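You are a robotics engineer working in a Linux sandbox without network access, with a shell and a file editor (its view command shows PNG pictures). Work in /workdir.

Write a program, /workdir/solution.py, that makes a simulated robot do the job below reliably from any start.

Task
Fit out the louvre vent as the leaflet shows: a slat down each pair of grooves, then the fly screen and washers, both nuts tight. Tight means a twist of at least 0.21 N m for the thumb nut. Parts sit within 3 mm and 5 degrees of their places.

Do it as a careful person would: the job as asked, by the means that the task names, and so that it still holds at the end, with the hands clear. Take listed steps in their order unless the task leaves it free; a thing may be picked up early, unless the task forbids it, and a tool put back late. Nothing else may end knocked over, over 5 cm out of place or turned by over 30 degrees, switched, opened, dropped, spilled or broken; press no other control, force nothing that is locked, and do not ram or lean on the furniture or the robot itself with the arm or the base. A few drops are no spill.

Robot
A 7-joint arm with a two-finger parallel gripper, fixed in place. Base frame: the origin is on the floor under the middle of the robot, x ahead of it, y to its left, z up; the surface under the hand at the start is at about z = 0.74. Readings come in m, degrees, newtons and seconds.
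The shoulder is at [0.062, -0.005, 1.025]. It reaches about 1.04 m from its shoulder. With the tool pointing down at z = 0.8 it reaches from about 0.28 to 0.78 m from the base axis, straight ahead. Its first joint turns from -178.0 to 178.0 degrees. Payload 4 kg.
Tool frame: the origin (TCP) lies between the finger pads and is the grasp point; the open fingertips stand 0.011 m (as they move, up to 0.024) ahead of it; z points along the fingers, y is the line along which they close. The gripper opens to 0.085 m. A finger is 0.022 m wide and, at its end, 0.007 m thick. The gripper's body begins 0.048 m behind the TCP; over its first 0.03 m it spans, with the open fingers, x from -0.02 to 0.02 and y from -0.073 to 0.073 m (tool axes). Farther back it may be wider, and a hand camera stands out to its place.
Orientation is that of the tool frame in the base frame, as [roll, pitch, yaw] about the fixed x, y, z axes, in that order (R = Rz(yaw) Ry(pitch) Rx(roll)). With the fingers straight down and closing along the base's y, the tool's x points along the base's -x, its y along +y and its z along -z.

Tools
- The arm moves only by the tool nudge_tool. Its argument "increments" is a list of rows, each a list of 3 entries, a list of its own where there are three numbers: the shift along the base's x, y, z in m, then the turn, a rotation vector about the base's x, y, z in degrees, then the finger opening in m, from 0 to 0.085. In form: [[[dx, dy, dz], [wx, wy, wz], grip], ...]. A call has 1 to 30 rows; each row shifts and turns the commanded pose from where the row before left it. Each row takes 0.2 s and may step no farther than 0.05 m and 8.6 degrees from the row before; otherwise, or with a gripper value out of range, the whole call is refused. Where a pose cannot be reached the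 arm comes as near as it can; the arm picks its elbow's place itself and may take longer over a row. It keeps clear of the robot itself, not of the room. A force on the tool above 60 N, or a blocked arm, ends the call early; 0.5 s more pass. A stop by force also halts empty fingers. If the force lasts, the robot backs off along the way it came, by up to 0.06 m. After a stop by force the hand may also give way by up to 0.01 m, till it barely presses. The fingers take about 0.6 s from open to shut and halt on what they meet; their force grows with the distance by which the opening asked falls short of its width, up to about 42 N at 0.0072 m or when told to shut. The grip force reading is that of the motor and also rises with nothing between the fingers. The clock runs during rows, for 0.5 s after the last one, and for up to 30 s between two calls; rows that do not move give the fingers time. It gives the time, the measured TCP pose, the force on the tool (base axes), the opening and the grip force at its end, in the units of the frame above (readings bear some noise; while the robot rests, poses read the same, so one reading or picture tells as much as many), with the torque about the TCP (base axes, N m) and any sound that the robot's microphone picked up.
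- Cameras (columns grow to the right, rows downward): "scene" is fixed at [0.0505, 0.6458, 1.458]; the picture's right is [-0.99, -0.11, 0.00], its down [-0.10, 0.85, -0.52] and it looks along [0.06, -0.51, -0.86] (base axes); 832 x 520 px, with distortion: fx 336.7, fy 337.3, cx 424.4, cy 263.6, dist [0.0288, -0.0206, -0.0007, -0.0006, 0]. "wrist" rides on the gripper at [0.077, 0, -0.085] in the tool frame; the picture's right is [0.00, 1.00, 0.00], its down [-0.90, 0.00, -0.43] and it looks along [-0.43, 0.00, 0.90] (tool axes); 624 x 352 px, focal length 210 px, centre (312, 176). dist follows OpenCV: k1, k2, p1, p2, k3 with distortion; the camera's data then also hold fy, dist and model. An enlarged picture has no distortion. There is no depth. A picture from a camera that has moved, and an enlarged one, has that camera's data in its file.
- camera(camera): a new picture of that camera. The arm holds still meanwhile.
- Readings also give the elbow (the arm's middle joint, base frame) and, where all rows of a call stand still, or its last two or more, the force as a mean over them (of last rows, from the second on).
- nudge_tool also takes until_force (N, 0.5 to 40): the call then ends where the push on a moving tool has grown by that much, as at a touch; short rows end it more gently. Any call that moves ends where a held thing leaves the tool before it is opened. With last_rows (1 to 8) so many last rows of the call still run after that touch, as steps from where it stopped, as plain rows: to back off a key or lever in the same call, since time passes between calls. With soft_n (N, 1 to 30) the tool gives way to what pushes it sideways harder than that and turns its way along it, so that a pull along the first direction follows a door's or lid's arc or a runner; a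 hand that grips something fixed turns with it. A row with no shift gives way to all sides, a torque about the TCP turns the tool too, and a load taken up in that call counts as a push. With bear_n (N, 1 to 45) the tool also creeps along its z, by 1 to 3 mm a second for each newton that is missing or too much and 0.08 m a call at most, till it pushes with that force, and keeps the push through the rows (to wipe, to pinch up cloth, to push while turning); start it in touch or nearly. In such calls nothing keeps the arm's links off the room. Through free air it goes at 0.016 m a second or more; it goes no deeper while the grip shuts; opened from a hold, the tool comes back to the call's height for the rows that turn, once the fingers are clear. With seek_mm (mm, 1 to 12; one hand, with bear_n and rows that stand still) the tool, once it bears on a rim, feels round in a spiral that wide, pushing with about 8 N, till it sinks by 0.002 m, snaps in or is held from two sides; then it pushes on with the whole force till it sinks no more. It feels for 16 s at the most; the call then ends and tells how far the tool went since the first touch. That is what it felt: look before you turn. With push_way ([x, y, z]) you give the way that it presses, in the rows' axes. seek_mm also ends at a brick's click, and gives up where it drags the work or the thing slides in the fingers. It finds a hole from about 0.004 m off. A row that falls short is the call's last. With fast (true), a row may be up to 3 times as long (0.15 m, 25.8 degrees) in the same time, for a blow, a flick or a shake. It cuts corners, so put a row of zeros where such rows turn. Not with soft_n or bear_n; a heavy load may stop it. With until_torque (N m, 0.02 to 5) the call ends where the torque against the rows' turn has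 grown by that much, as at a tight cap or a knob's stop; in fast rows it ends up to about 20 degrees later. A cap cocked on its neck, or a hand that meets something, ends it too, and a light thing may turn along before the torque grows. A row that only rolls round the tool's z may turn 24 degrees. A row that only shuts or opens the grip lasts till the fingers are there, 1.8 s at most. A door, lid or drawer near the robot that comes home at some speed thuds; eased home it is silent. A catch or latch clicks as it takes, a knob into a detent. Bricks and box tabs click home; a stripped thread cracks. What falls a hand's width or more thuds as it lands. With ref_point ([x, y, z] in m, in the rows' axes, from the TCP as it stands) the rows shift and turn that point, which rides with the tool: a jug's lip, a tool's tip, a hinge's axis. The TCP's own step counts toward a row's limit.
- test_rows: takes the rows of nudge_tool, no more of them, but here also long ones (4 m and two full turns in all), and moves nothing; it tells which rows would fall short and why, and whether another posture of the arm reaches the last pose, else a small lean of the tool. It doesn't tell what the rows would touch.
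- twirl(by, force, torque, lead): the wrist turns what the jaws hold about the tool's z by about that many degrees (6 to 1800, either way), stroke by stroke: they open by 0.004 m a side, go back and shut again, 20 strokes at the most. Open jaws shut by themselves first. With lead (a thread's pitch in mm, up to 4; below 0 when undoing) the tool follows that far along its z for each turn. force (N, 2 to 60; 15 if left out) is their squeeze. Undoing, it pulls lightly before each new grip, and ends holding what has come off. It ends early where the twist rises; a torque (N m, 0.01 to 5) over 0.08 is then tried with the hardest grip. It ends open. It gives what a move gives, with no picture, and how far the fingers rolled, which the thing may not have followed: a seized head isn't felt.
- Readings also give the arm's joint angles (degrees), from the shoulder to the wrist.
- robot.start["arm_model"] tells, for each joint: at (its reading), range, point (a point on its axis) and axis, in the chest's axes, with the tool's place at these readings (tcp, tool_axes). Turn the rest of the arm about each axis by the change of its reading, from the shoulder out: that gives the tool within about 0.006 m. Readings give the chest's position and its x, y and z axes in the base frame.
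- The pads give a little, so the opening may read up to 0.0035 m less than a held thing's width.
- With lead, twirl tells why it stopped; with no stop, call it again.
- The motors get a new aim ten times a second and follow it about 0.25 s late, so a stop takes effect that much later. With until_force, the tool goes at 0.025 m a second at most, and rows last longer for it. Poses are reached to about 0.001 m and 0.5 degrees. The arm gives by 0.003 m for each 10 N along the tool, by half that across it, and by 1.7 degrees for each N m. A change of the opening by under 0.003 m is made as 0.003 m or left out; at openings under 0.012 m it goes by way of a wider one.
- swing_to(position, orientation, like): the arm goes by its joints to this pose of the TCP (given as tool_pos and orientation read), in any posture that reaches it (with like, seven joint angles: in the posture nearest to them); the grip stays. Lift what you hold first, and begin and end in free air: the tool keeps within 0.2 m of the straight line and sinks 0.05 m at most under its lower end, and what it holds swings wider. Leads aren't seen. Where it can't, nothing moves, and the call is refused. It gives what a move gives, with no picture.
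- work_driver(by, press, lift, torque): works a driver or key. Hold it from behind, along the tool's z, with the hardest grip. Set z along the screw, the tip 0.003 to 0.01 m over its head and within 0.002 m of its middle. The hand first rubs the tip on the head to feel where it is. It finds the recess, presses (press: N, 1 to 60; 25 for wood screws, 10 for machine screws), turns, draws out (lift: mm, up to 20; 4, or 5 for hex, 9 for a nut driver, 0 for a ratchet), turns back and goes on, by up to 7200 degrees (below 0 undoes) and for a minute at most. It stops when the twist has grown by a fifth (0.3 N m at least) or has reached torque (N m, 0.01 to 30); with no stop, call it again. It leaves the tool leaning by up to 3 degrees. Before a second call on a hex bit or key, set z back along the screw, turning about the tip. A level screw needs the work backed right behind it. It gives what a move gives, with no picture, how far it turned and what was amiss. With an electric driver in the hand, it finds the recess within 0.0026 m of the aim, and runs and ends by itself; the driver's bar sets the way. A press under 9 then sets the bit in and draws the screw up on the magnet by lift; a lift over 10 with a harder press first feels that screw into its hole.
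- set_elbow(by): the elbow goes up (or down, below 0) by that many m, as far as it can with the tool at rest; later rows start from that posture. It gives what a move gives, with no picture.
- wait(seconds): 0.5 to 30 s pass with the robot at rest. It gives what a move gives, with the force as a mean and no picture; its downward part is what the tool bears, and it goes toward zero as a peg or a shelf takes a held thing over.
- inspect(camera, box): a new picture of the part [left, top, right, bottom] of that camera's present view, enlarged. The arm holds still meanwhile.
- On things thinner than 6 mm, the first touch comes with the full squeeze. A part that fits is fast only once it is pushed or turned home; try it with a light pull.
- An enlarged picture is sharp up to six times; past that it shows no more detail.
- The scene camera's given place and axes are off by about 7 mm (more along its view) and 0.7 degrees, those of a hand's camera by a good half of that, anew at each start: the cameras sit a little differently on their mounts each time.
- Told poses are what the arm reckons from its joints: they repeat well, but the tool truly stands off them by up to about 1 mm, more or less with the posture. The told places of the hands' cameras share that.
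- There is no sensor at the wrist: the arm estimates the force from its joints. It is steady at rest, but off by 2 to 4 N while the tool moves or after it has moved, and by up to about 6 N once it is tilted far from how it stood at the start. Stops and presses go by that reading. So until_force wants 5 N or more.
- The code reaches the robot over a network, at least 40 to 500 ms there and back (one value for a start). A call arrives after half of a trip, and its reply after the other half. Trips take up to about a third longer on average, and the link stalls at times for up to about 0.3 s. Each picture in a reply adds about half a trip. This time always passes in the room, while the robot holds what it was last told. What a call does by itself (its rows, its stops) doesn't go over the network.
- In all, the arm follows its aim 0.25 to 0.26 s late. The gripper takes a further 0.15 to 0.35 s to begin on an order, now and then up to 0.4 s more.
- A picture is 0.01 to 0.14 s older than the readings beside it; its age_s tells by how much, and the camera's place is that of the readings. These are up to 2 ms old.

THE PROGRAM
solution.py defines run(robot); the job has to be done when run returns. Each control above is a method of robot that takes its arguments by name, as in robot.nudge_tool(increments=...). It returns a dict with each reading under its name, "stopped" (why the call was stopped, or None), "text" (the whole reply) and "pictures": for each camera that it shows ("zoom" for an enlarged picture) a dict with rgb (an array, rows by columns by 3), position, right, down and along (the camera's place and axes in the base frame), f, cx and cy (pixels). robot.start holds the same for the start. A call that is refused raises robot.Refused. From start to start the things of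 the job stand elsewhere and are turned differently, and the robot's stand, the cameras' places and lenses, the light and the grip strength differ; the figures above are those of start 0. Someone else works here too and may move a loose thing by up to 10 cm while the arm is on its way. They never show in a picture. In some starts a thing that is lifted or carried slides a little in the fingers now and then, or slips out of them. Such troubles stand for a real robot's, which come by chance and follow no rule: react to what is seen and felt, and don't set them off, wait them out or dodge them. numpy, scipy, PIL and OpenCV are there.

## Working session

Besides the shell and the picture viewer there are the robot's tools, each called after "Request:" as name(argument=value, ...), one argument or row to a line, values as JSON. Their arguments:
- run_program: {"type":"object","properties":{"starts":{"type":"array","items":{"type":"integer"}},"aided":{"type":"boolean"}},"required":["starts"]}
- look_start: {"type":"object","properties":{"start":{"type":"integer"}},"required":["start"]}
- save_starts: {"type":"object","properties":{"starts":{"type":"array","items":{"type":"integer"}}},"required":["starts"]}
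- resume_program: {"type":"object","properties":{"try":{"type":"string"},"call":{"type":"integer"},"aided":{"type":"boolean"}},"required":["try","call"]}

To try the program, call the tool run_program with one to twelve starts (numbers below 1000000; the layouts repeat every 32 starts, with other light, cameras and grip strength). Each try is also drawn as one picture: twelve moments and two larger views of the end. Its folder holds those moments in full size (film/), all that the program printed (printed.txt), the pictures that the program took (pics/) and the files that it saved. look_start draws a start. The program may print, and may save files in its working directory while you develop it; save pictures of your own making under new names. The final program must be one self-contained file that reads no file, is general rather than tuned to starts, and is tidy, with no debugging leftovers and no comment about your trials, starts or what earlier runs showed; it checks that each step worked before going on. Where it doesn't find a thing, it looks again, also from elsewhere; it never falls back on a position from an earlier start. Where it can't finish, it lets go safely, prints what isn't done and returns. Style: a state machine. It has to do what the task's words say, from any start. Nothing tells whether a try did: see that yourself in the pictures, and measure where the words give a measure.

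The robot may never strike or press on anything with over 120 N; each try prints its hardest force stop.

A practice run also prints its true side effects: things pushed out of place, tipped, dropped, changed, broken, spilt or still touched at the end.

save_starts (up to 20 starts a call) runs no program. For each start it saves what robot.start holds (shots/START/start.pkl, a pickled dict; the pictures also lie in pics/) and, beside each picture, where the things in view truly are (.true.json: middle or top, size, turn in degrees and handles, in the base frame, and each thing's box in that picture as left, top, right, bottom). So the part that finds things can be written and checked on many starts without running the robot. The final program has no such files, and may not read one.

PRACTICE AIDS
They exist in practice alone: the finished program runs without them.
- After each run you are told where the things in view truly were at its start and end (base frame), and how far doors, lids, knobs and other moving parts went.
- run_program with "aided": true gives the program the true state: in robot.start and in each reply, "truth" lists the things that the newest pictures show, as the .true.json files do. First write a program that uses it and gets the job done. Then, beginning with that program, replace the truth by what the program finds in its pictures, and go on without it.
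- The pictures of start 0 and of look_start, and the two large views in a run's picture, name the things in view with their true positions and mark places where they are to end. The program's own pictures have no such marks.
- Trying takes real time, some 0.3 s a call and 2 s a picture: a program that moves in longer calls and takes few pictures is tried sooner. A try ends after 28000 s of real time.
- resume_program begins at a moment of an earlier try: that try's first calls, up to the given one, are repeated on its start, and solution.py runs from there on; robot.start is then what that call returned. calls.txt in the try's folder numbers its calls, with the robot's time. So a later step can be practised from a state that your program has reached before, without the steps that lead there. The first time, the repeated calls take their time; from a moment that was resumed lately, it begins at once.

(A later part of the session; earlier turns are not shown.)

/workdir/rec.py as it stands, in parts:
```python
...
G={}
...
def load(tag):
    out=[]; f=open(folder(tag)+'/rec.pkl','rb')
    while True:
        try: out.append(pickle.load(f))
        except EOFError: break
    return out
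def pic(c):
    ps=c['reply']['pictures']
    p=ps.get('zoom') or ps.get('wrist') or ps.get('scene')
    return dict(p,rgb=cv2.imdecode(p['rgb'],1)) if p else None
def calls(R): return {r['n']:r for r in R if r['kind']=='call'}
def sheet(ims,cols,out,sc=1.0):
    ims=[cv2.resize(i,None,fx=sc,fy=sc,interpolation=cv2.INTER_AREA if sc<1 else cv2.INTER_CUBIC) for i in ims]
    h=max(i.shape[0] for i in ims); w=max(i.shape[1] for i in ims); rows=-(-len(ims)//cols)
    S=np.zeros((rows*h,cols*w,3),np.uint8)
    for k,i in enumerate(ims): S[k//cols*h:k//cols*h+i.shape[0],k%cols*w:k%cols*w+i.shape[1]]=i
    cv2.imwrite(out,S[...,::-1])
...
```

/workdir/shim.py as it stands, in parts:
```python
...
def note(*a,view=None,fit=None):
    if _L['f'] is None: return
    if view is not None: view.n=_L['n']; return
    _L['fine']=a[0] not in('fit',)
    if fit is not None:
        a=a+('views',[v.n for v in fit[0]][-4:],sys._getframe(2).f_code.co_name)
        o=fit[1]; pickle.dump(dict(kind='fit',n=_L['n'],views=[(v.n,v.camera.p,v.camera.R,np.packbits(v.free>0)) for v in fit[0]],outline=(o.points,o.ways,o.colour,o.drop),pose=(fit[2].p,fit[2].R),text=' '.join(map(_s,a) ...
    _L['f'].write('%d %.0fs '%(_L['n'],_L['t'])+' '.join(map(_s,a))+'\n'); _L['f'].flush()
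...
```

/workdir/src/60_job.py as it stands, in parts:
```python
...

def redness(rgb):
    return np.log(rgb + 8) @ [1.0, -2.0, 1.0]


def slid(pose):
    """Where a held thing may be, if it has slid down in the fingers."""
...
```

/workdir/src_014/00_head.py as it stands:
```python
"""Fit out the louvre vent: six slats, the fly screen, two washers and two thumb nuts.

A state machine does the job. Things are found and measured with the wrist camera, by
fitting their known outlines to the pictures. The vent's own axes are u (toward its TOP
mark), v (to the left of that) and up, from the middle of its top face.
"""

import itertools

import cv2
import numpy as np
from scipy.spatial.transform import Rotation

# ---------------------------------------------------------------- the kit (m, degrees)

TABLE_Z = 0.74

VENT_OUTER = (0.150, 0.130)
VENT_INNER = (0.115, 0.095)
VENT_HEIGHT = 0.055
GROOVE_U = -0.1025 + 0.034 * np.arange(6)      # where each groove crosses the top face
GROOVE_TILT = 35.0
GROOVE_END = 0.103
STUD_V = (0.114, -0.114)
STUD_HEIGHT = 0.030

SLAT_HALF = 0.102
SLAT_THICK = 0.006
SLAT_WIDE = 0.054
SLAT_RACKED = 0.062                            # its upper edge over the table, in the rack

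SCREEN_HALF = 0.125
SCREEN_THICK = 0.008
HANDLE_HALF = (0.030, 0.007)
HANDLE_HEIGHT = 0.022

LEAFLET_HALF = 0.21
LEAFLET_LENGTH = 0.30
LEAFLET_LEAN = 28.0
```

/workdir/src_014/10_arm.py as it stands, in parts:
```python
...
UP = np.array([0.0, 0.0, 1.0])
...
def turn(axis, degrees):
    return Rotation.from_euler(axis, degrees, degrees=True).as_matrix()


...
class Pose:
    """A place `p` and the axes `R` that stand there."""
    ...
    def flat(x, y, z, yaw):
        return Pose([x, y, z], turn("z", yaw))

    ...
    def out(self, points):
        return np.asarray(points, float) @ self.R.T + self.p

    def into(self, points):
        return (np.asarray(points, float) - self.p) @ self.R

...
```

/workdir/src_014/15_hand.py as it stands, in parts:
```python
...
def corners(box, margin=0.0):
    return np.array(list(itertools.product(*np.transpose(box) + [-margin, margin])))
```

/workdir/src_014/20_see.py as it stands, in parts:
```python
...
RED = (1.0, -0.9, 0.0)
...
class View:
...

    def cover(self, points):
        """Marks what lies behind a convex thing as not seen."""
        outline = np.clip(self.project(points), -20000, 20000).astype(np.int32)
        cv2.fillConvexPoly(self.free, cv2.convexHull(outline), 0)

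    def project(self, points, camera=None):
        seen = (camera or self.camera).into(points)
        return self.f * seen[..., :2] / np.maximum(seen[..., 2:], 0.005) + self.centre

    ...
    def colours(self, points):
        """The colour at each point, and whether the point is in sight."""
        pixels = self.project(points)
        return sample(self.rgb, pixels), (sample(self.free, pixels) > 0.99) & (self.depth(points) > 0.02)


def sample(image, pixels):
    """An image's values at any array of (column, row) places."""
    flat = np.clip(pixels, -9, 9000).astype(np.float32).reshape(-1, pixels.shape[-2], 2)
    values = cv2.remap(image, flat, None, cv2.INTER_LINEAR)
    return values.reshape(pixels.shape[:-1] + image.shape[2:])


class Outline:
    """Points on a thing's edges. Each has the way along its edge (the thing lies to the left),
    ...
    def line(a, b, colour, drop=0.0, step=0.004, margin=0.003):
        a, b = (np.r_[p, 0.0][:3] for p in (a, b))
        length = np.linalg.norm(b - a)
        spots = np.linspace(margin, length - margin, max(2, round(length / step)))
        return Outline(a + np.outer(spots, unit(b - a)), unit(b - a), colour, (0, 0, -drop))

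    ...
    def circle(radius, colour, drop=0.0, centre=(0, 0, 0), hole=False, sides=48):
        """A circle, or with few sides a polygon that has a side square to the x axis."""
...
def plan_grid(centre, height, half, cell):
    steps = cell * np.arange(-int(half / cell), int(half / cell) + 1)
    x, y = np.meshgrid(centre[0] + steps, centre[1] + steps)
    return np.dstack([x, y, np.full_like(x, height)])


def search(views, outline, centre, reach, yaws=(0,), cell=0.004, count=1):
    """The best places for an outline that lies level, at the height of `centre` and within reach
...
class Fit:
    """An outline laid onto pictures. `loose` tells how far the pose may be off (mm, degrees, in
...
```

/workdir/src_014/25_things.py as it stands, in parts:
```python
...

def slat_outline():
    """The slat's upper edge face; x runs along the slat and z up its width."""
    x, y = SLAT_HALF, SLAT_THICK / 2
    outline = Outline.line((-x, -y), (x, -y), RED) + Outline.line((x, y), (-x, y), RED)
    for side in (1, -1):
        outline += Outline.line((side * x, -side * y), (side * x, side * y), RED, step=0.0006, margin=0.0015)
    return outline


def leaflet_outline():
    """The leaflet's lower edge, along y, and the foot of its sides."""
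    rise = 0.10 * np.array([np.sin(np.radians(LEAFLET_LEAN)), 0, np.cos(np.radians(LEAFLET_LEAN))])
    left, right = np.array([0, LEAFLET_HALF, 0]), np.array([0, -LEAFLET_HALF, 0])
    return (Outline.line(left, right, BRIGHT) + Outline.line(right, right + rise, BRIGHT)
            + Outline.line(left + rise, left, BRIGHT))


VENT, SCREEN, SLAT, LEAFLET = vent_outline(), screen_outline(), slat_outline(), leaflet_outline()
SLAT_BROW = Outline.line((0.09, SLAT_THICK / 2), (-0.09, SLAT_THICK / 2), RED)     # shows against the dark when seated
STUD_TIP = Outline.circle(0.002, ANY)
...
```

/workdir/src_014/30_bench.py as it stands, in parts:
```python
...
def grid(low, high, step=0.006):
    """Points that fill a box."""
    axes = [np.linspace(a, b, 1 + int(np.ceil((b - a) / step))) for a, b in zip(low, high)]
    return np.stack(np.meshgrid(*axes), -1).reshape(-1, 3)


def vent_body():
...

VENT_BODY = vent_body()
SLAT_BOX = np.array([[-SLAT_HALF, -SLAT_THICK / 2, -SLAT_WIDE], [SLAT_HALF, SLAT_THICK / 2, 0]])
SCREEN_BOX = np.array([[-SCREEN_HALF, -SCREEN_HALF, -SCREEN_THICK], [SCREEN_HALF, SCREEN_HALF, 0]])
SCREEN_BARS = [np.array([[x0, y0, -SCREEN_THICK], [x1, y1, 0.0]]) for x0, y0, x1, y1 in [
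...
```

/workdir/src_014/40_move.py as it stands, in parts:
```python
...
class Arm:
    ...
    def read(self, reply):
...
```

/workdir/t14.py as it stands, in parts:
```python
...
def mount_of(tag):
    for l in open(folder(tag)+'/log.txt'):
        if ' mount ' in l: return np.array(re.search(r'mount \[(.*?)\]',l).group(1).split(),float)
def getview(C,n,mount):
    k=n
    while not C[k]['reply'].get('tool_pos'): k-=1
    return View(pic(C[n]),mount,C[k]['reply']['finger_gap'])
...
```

View /workdir/v1.png

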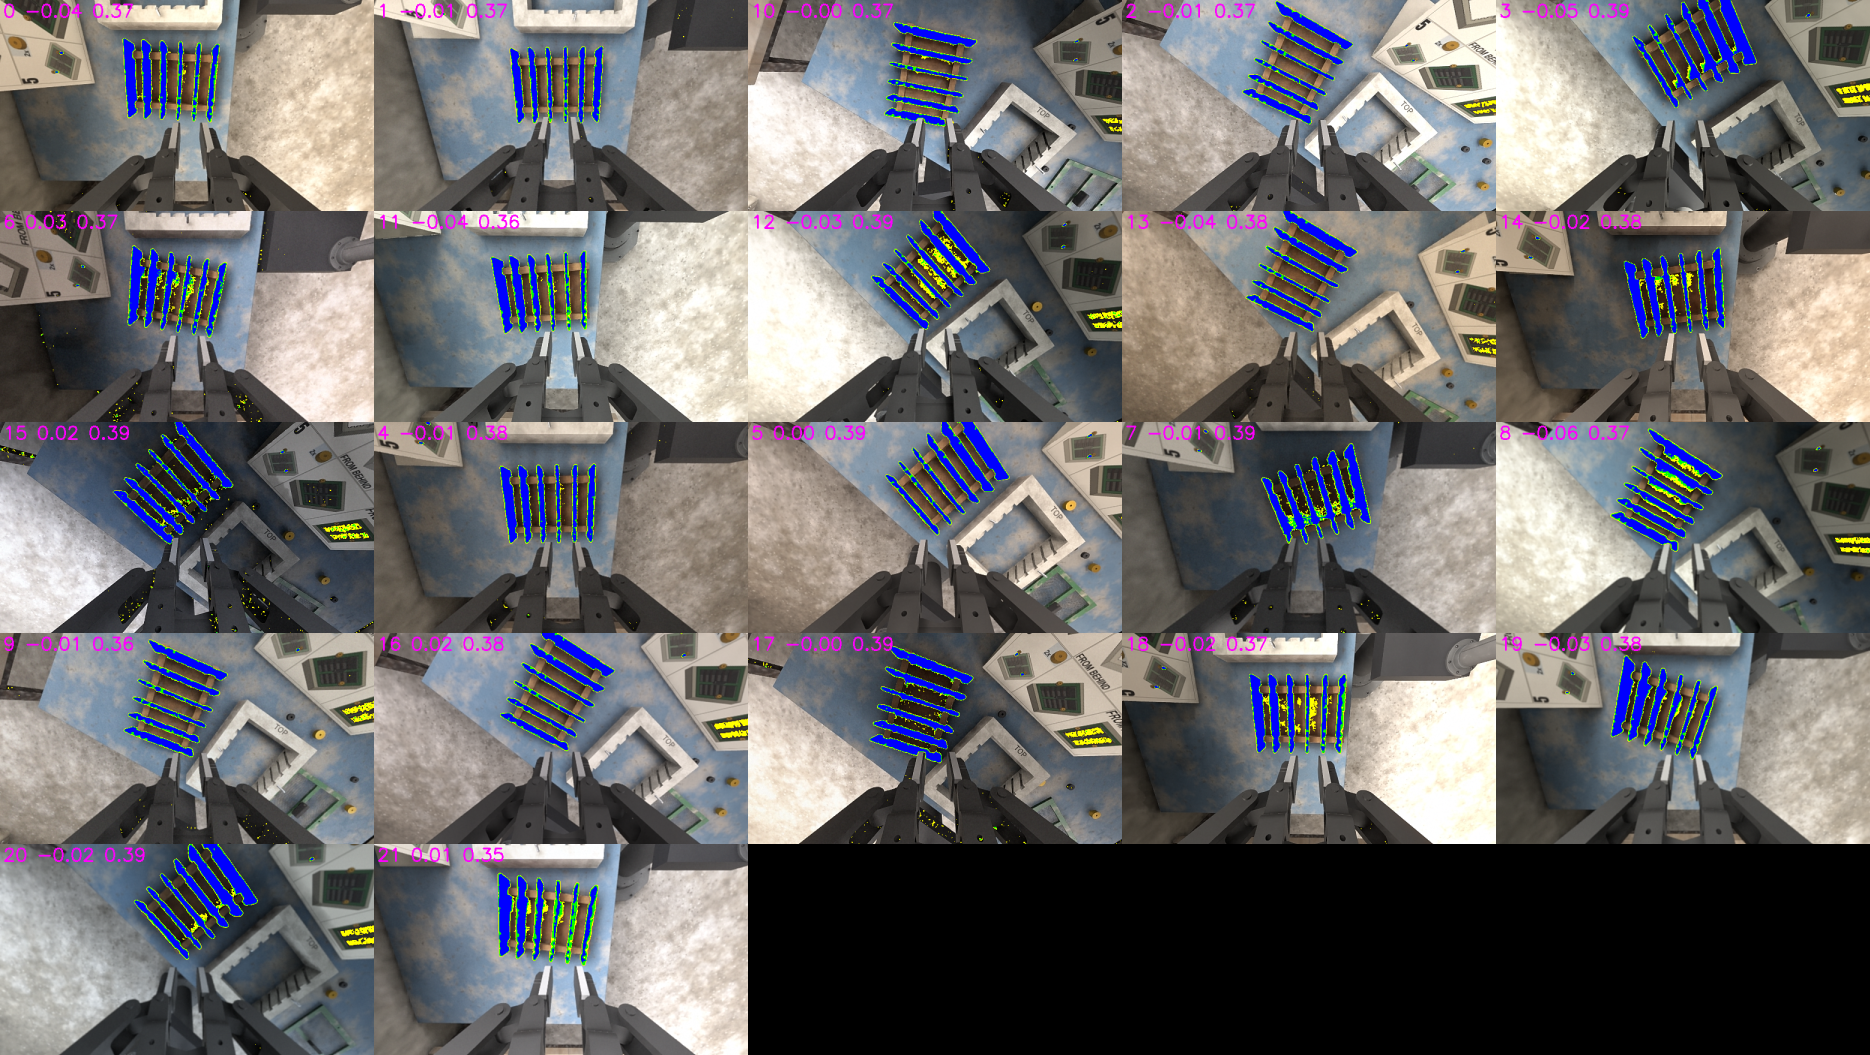

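```bash
cd /workdir; python - <<'E'
def sub(p,*pairs):
    t=open(p).read()
    for a,b in pairs:
        assert t.count(a)==1,(p,a,t.count(a))
        t=t.replace(a,b)
    open(p,'w').write(t)
def between(p,a,b,new):
    t=open(p).read(); i=t.index(a); j=t.index(b,i); open(p,'w').write(t[:i]+new+t[j:])
open('ed.py','w').write('''def sub(p,*pairs):
    p='/workdir/src/'+p; t=open(p).read()
    for a,b in pairs:
        assert t.count(a)==1,(p,a,t.count(a))
        t=t.replace(a,b)
    open(p,'w').write(t)
def between(p,a,b,new):
    p='/workdir/src/'+p; t=open(p).read(); i=t.index(a); j=t.index(b,i) if b else len(t); open(p,'w').write(t[:i]+new+t[j:])
''')
E
python - <<'E'
from ed import *
sub('00_head.py',("from scipy.spatial","from scipy.optimize import differential_evolution\nfrom scipy.spatial"),
("SCREEN_HALF = 0.125\n","RACK_HALF = (0.085, 0.135)\nRACK_FLOOR = 0.008\nRAIL_WIDE = 0.016\nRAIL_HEIGHT = 0.026\n\nSCREEN_HALF = 0.125\n"))
sub('20_see.py',('''    def cover(self, points):
        """Marks what lies behind a convex thing as not seen."""
        outline = np.clip(self.project(points), -20000, 20000).astype(np.int32)
        cv2.fillConvexPoly(self.free, cv2.convexHull(outline), 0)
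''','''    def silhouette(self, points):
        """A mask of the pixels that a convex thing takes up."""
        outline = np.round(4 * np.clip(self.project(points), -7000, 7000)).astype(np.int32)
        return cv2.fillConvexPoly(np.zeros(self.free.shape, np.uint8), cv2.convexHull(outline), 1, shift=2)

    def cover(self, points):
        """Marks what lies behind a convex thing as not seen."""
        self.free[self.silhouette(points) > 0] = 0
'''),
('''def sample(image, pixels):''','''def redness(rgb):
    return np.log(rgb + 8) @ np.float32([1, -2, 1])


def sample(image, pixels):'''))
sub('60_job.py',('''def redness(rgb):
    return np.log(rgb + 8) @ [1.0, -2.0, 1.0]


''',''))
between('25_things.py','def slat_outline():','def leaflet_outline','''def slat_outline(drop=0.0):
    """The slat's upper edge face; x runs along the slat and z up its width."""
    x, y = SLAT_HALF, SLAT_THICK / 2
    outline = Outline.line((-x, -y), (x, -y), RED, drop) + Outline.line((x, y), (-x, y), RED, drop)
    for side in (1, -1):
        outline += Outline.line((side * x, -side * y), (side * x, side * y), RED, drop, 0.0006, 0.0015)
    return outline


''')
sub('25_things.py',("SLAT_BROW =","SLAT_ASLANT = slat_outline(SLAT_WIDE)          # for views that also show its faces\nSLAT_BROW ="))
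sub('30_bench.py',('''VENT_BODY = vent_body()
''','''def rack_body():
    """From the table under its middle, with x along the slats."""
    x, y = RACK_HALF
    rail = grid((x - RAIL_WIDE, -y, RACK_FLOOR), (x, y, RAIL_HEIGHT), 0.009)
    return np.vstack([grid((-x, -y, RACK_FLOOR), (x, y, RACK_FLOOR), 0.009), rail, rail * [-1, 1, 1]])


VENT_BODY, RACK_BODY = vent_body(), rack_body()
VENT_BOX = np.array([[-VENT_OUTER[0], -VENT_OUTER[1], -VENT_HEIGHT], [*VENT_OUTER, 0]])
'''),('''SCREEN_BOX = np''','''SLAT_BODY, SLAT_CORNERS = grid(*SLAT_BOX), corners(SLAT_BOX)
SLAT_FACE = Pose([0, SLAT_THICK / 2, -SLAT_WIDE / 2], turn("x", -90))      # the middle of a face, z out of it
SLAT_FACE_BOX = np.array([[-SLAT_HALF, -SLAT_WIDE / 2, -SLAT_THICK], [SLAT_HALF, SLAT_WIDE / 2, 0]])
SCREEN_BOX = np'''))
open('src/35_slats.py','w').write('''# ---------------------------------------------------------------- finding slats

def racked_slats(views, middle):
    """The slats that stand upright in the rack, whose upper edges are at the height of `middle`."""
    slats = []
    for _, pose in search(views, SLAT, middle, 0.2, np.arange(-90, 90, 1.5), 0.002, count=40):
        if all(abs(slat.into(pose.p)[1]) > 0.02 for slat in slats):
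            fit = Fit(views, SLAT_ASLANT, pose, (10, 10, 3, 0, 2, 4), 2.5)
            ends = fit.pose.out([[SLAT_HALF, 0, 0], [-SLAT_HALF, 0, 0]])
            if fit.support > 0.7 and fit.doubt[:3].max() < 0.5 and abs(ends[:, 2] - middle[2]).max() < 0.0025:
                slat = Pose.flat(*fit.pose.p[:2], middle[2], fit.pose.yaw)
                if RedPatches(views).shares(slat * Pose([0, 0, 0]), SLAT_BOX * [1, 1, 0.5])[1] < 0.2:
                    slats.append(slat)
    return slats


class RedPatches:
    """The red in some views that no known slat accounts for. A pixel counts up to 1 if it is such red,
    down to -1 if it is not red, and 0 if it tells nothing."""

    def __init__(self, views, known=(), vent=None):
        self.views, self.maps = views, []
        for view in views:
            red = redness(view.rgb)
            votes = np.clip((red - np.median(red) - 0.19) / 0.08, -1, 1) * view.free
            for points in known:
                np.minimum(votes, 0, out=votes, where=view.silhouette(points) > 0)
            if vent:                           # it may hide part of a slat
                np.maximum(votes, -0.3, out=votes, where=view.silhouette(vent.out(corners(VENT_BOX))) > 0)
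            self.maps.append(votes)

    def densest(self, centre, reach):
        """Where most of the red is, at the height of `centre`, and about how many slats' worth."""
        plane = plan_grid(centre, centre[2], reach, 0.005)
        seen = sum(view.colours(plane)[1] for view in self.views)
        red = sum(sample(np.maximum(votes, 0), view.project(plane)) * view.colours(plane)[1]
                  for view, votes in zip(self.views, self.maps))
        near = cv2.GaussianBlur(np.float32((red / np.maximum(seen, 1)) ** 2), (0, 0), 12)
        return plane.reshape(-1, 3)[near.argmax()], near.max() / 0.3

    def shares(self, slat, box=SLAT_BOX):
        """How much of a slat's silhouettes is such red, and how much is not red at all."""
        votes = np.concatenate([votes[view.silhouette(slat.out(corners(box))) > 0]
                                for view, votes in zip(self.views, self.maps)] + [[0]])
        return np.mean(votes > 0.5), np.mean(votes < -0.5)

    def stray_slat(self, near, table):
        """A slat in any pose near a place, whose silhouettes cover most of the red; or None."""

        def pose(x):
            return Pose(x[:3], turn("ZYX", x[3:])) * Pose(SLAT_WIDE / 2 * UP)

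        def cost(x):
            points = pose(x).out(SLAT_CORNERS)
            masks = [view.silhouette(points) for view in self.views]
            return (1e6 * max(0.0, table - points[:, 2].min())
                    - sum(cv2.mean(votes, mask)[0] * cv2.countNonZero(mask) for votes, mask in zip(self.maps, masks)))

        bounds = [(near[0] - 0.08, near[0] + 0.08), (near[1] - 0.08, near[1] + 0.08), (table, table + 0.09),
                  (-120, 120), (-40, 40), (-120, 120)]
        best = min((differential_evolution(cost, bounds, popsize=8, maxiter=80, tol=0.002, recombination=0.9,
                                           seed=seed, polish=False) for seed in range(4)), key=lambda found: found.fun)
        red, other = self.shares(pose(best.x))
        note("stray", best.x, best.fun, red, other)  #dev
        return pose(best.x) if red > 0.15 and other < 0.15 else None
''')
E
sed -i 's/RedPatches(views).shares(slat \* Pose(\[0, 0, 0\]), /RedPatches(views).shares(slat, /' src/35_slats.py
cat > t23.py <<'E'
from t14 import *
import time
G['note']=lambda *a,**k: None
def vent_of(T):
    F=[t for t in T if t['name']=='louvre frame'][0]; return Pose.flat(*F['centre'][:2],.795,F['yaw']+90)
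def show(views,C,ns,poses,extra=None):
    ims=[]
    for v,n in zip(views,ns):
        im=cv2.resize(pic(C[n])['rgb'],None,fx=2,fy=2,interpolation=cv2.INTER_CUBIC)
        for p in poses:
            h=cv2.convexHull(np.round((v.project(p.out(SLAT_CORNERS))+.5)*2-.5).astype(np.int32)); cv2.polylines(im,[h],True,(0,255,255),1)
        if extra is not None:
            for q in np.round((v.project(extra)+.5)*2-.5).astype(int): cv2.circle(im,tuple(q.tolist()),0,(0,255,0),-1)
        ims.append(im[:560,300:950])
    return ims
if __name__=='__main__':
  ims=[]
  for tag,n0 in [('014_start21',100),('014_start5',41),('014_start5',281),('014_start5',321)]:
    R=load(tag); C=calls(R); m=mount_of(tag)
    ns=[n for n in range(n0+1,n0+16) if C[n]['name']=='camera' and C[n]['kw']['camera']=='wrist'][:3]
    V=[getview(C,n,m) for n in ns]; T=C[ns[0]]['reply']['truth']; vent=vent_of(sum((C[n]['reply']['truth'] for n in ns),[]))
    rk=[t for t in T if t['name']=='slat rack'][0]
    t0=time.time(); S=racked_slats(V,np.r_[rk['centre'][:2],.802])
    print(tag,'racked',[np.round(s.p[:2],4).tolist() for s in S],time.time()-t0)
    print('  true',[(t['centre'],t['yaw'],t['tilt']) for t in T if t['name']=='louvre slat' and abs(t['tilt']-36)>1])
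    seated=[t for t in T if t['name']=='louvre slat' and abs(t['tilt']-36)<=1]
    known=[s.out(corners(SLAT_BOX,.0015)) for s in S[:-1]]+[vent.out(corners(VENT_BOX))]
    P=RedPatches(V,known,vent); c,amt=P.densest(np.r_[rk['centre'][:2],.77],0.3); t0=time.time()
    s=P.stray_slat(c,.74); print('  near',c,amt,'stray',s and (np.round(s.out([0,0,-.027]),4),s.yaw,np.degrees(np.arccos(s.R[2,2])),P.shares(s)),time.time()-t0)
    ims+=show(V,C,ns,S[:-1]+([s] if s else []),Pose.flat(*rk['centre'][:2],.74,rk['yaw']).out(RACK_BODY[RACK_BODY[:,2]>.025]))
  sheet(ims[:3]+ims[9:],3,'v1.png')
E
python t23.py
```

```text
014_start21 racked [] 4.6453917026519775
  true [([0.419, 0.384, 0.775], -96.0, 0), ([0.465, 0.381, 0.775], -96.0, 0), ([0.51, 0.374, 0.775], -96.0, 0), ([0.556, 0.369, 0.775], -96.0, 0), ([0.602, 0.365, 0.775], -96.0, 0)]
  near [0.567 0.362 0.77 ] 1.2438061 stray None 4.354724645614624
014_start5 racked [] 4.51546049118042
  true [([0.431, 0.443, 0.775], -96.0, 0), ([0.465, 0.416, 0.793], -85.0, 0), ([0.523, 0.434, 0.775], -96.0, 0), ([0.569, 0.429, 0.775], -96.0, 0), ([0.614, 0.424, 0.775], -96.0, 0), ([0.66, 0.42, 0.775], -96.0, 0)]
  near [0.621 0.421 0.77 ] 1.7177565 stray (array([0.6121, 0.4336, 0.8219]), -110.91681616824535, np.float64(69.80169784919251), (np.float64(0.7841059602649006), np.float64(0.14696467991169979))) 4.538572549819946
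014_start5 racked [] 4.125923156738281
  true [([0.465, 0.416, 0.793], -85.0, 0), ([0.557, 0.151, 0.798], 93.0, 90), ([0.66, 0.419, 0.775], -96.0, 0)]
  near [0.441 0.481 0.77 ] 0.5369044 stray (array([0.4675, 0.4129, 0.7958]), 92.56010287050967, np.float64(4.19857871293906), (np.float64(0.4294954721862872), np.float64(0.0011211729193617939))) 8.119737148284912
014_start5 racked [] 4.488154172897339
  true [([0.465, 0.416, 0.793], -85.0, 0), ([0.557, 0.151, 0.798], 93.0, 90), ([0.709, 0.411, 0.743], -96.0, 90)]
  near [0.706 0.411 0.77 ] 0.9489361 stray (array([0.7097, 0.4105, 0.7434]), -95.76790076219541, np.float64(89.33399840920202), (np.float64(0.9721798134011874), np.float64(0.004014701724625389))) 7.337813377380371
```

View /workdir/v1.png

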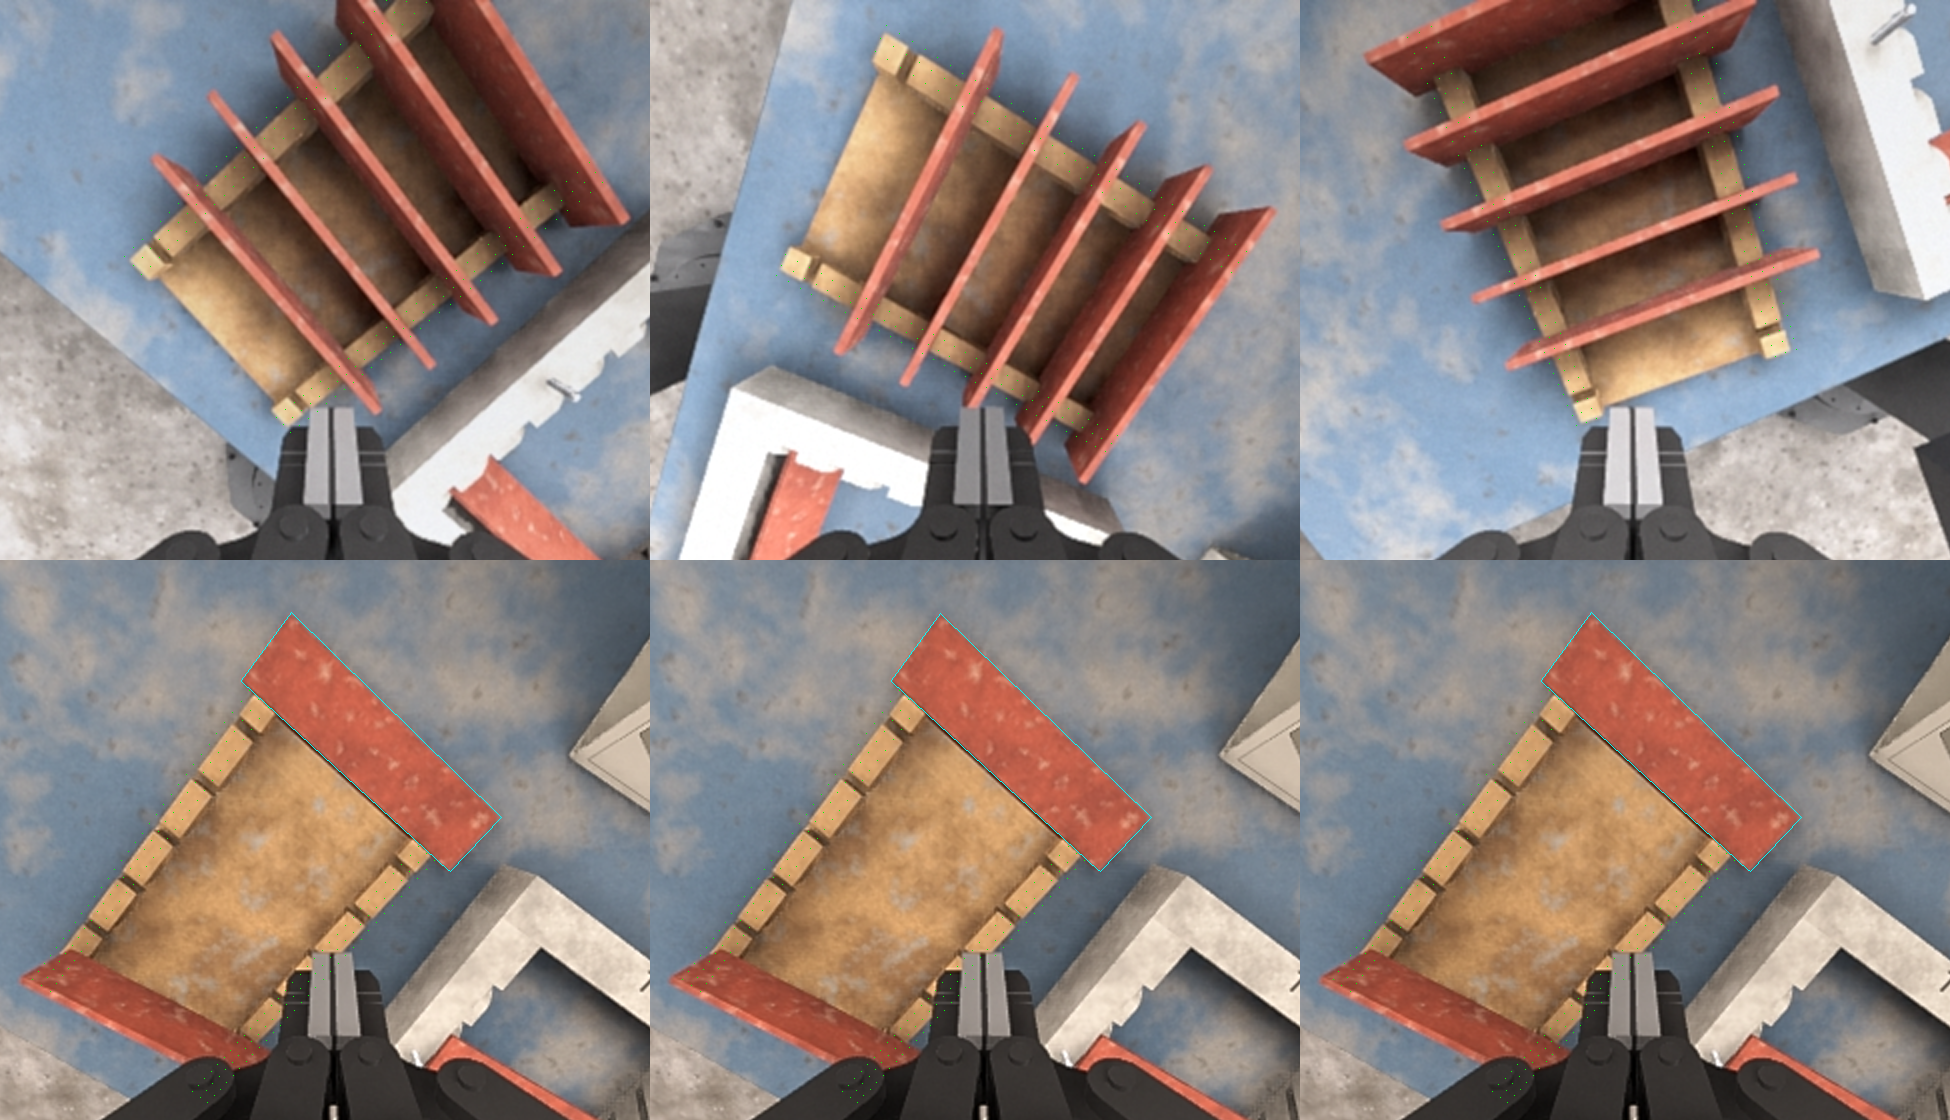

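```bash
cd /workdir; cat > t24.py <<'E'
from t23 import *
tag,n0='014_start21',100
R=load(tag); C=calls(R); m=mount_of(tag)
ns=[105,108,112]; V=[getview(C,n,m) for n in ns]; mid=np.array([.487,.377,.8018])
for sc,pose in search(V,SLAT,mid,0.2,np.arange(-90,90,1.5),0.002,count=12):
    fit=Fit(V,SLAT_ASLANT,pose,(10,10,3,0,2,4),2.5)
    print('%.2f'%sc,np.round(pose.p,3),pose.yaw,np.round(fit.pose.p,4),'%.2f'%fit.support,fit.count,np.round(fit.doubt[:6],2),RedPatches(V).shares(fit.pose,SLAT_BOX*[1,1,.5]))
R=load('014_start5'); C=calls(R); n=[n for n in range(322,336) if C[n]['name']=='camera'][0]; v=getview(C,n,mount_of('014_start5'))
rk=[t for t in C[n]['reply']['truth'] if t['name']=='slat rack'][0]; P=Pose.flat(*rk['centre'][:2],.74,rk['yaw'])
ims=[]
for z in (.008,.026):
    g=plan_grid(np.zeros(3),z,.16,.0004); im=np.clip(sample(pic(C[n])['rgb'].astype(np.float32),v.project(P.out(g))),0,255).astype(np.uint8)
    for x in (-.085,-.08,-.06,.06,.08,.085): im[::6,int(400+x/.0004)]=(0,255,0)
    for y in (-.135,.135): im[int(400+y/.0004),::6]=(0,255,0)
    ims.append(im[:,100:700])
sheet(ims,2,'v1.png')
E
python t24.py
```

```text
0.80 [0.465 0.381 0.802] 84.0 [0.4644 0.3816 0.8012] 1.00 366 [1.34 0.08 0.39 0.   1.87 0.08] (np.float64(0.8078549848942598), np.float64(0.019939577039274924))
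0.77 [0.509 0.375 0.802] 84.0 [0.5099 0.3746 0.8013] 1.00 342 [1.33 0.1  0.4  0.   1.86 0.35] (np.float64(0.8834663202820561), np.float64(0.01892744479495268))
0.76 [0.555 0.369 0.802] 84.0 [0.5557 0.3698 0.8011] 1.00 304 [1.33 0.22 0.58 0.   1.85 0.68] (np.float64(0.938455403429483), np.float64(0.009038947228499268))
0.74 [0.419 0.385 0.802] 84.0 [0.4184 0.3844 0.8011] 0.98 349 [1.34 0.1  0.4  0.   1.88 0.34] (np.float64(0.8789782244556114), np.float64(0.01340033500837521))
0.73 [0.601 0.365 0.802] 84.0 [0.6014 0.3651 0.8008] 1.00 230 [1.31 0.32 0.57 0.   1.83 1.  ] (np.float64(0.9379734171787909), np.float64(0.005430898956695727))
0.59 [0.557 0.387 0.802] 84.0 [0.5571 0.387  0.8023] 0.83 265 [10.    0.97  2.66  0.    1.88  0.69] (np.float64(0.8925055781598635), np.float64(0.07323795773723586))
0.58 [0.461 0.355 0.802] 84.0 [0.4614 0.3549 0.8048] 0.82 299 [1.28 0.09 2.72 0.   1.91 0.09] (np.float64(0.7123372597644141), np.float64(0.1398016119032858))
0.58 [0.507 0.349 0.802] 84.0 [0.5068 0.349  0.803 ] 0.86 283 [1.26 0.51 2.68 0.   1.89 0.36] (np.float64(0.7900510686589749), np.float64(0.09948931341025156))
0.57 [0.603 0.385 0.802] 84.0 [0.603  0.3819 0.8013] 0.79 191 [1.53 1.5  2.74 0.   1.87 1.02] (np.float64(0.8532198269943705), np.float64(0.08760126321570781))
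0.57 [0.513 0.401 0.802] 84.0 [0.5124 0.4011 0.8029] 0.79 268 [10.    0.51  2.69  0.    1.91  0.37] (np.float64(0.7853580334877093), np.float64(0.14641966512290702))
0.55 [0.459 0.335 0.802] 84.0 [0.4593 0.3353 0.8045] 0.74 270 [0.95 0.1  2.75 0.   1.93 0.11] (np.float64(0.658742571160463), np.float64(0.2217704097591492))
0.55 [0.597 0.339 0.802] 84.0 [0.5984 0.34   0.8016] 0.83 181 [1.39 1.51 2.75 0.   1.87 1.02] (np.float64(0.851803374054683), np.float64(0.06340895869691682))
```

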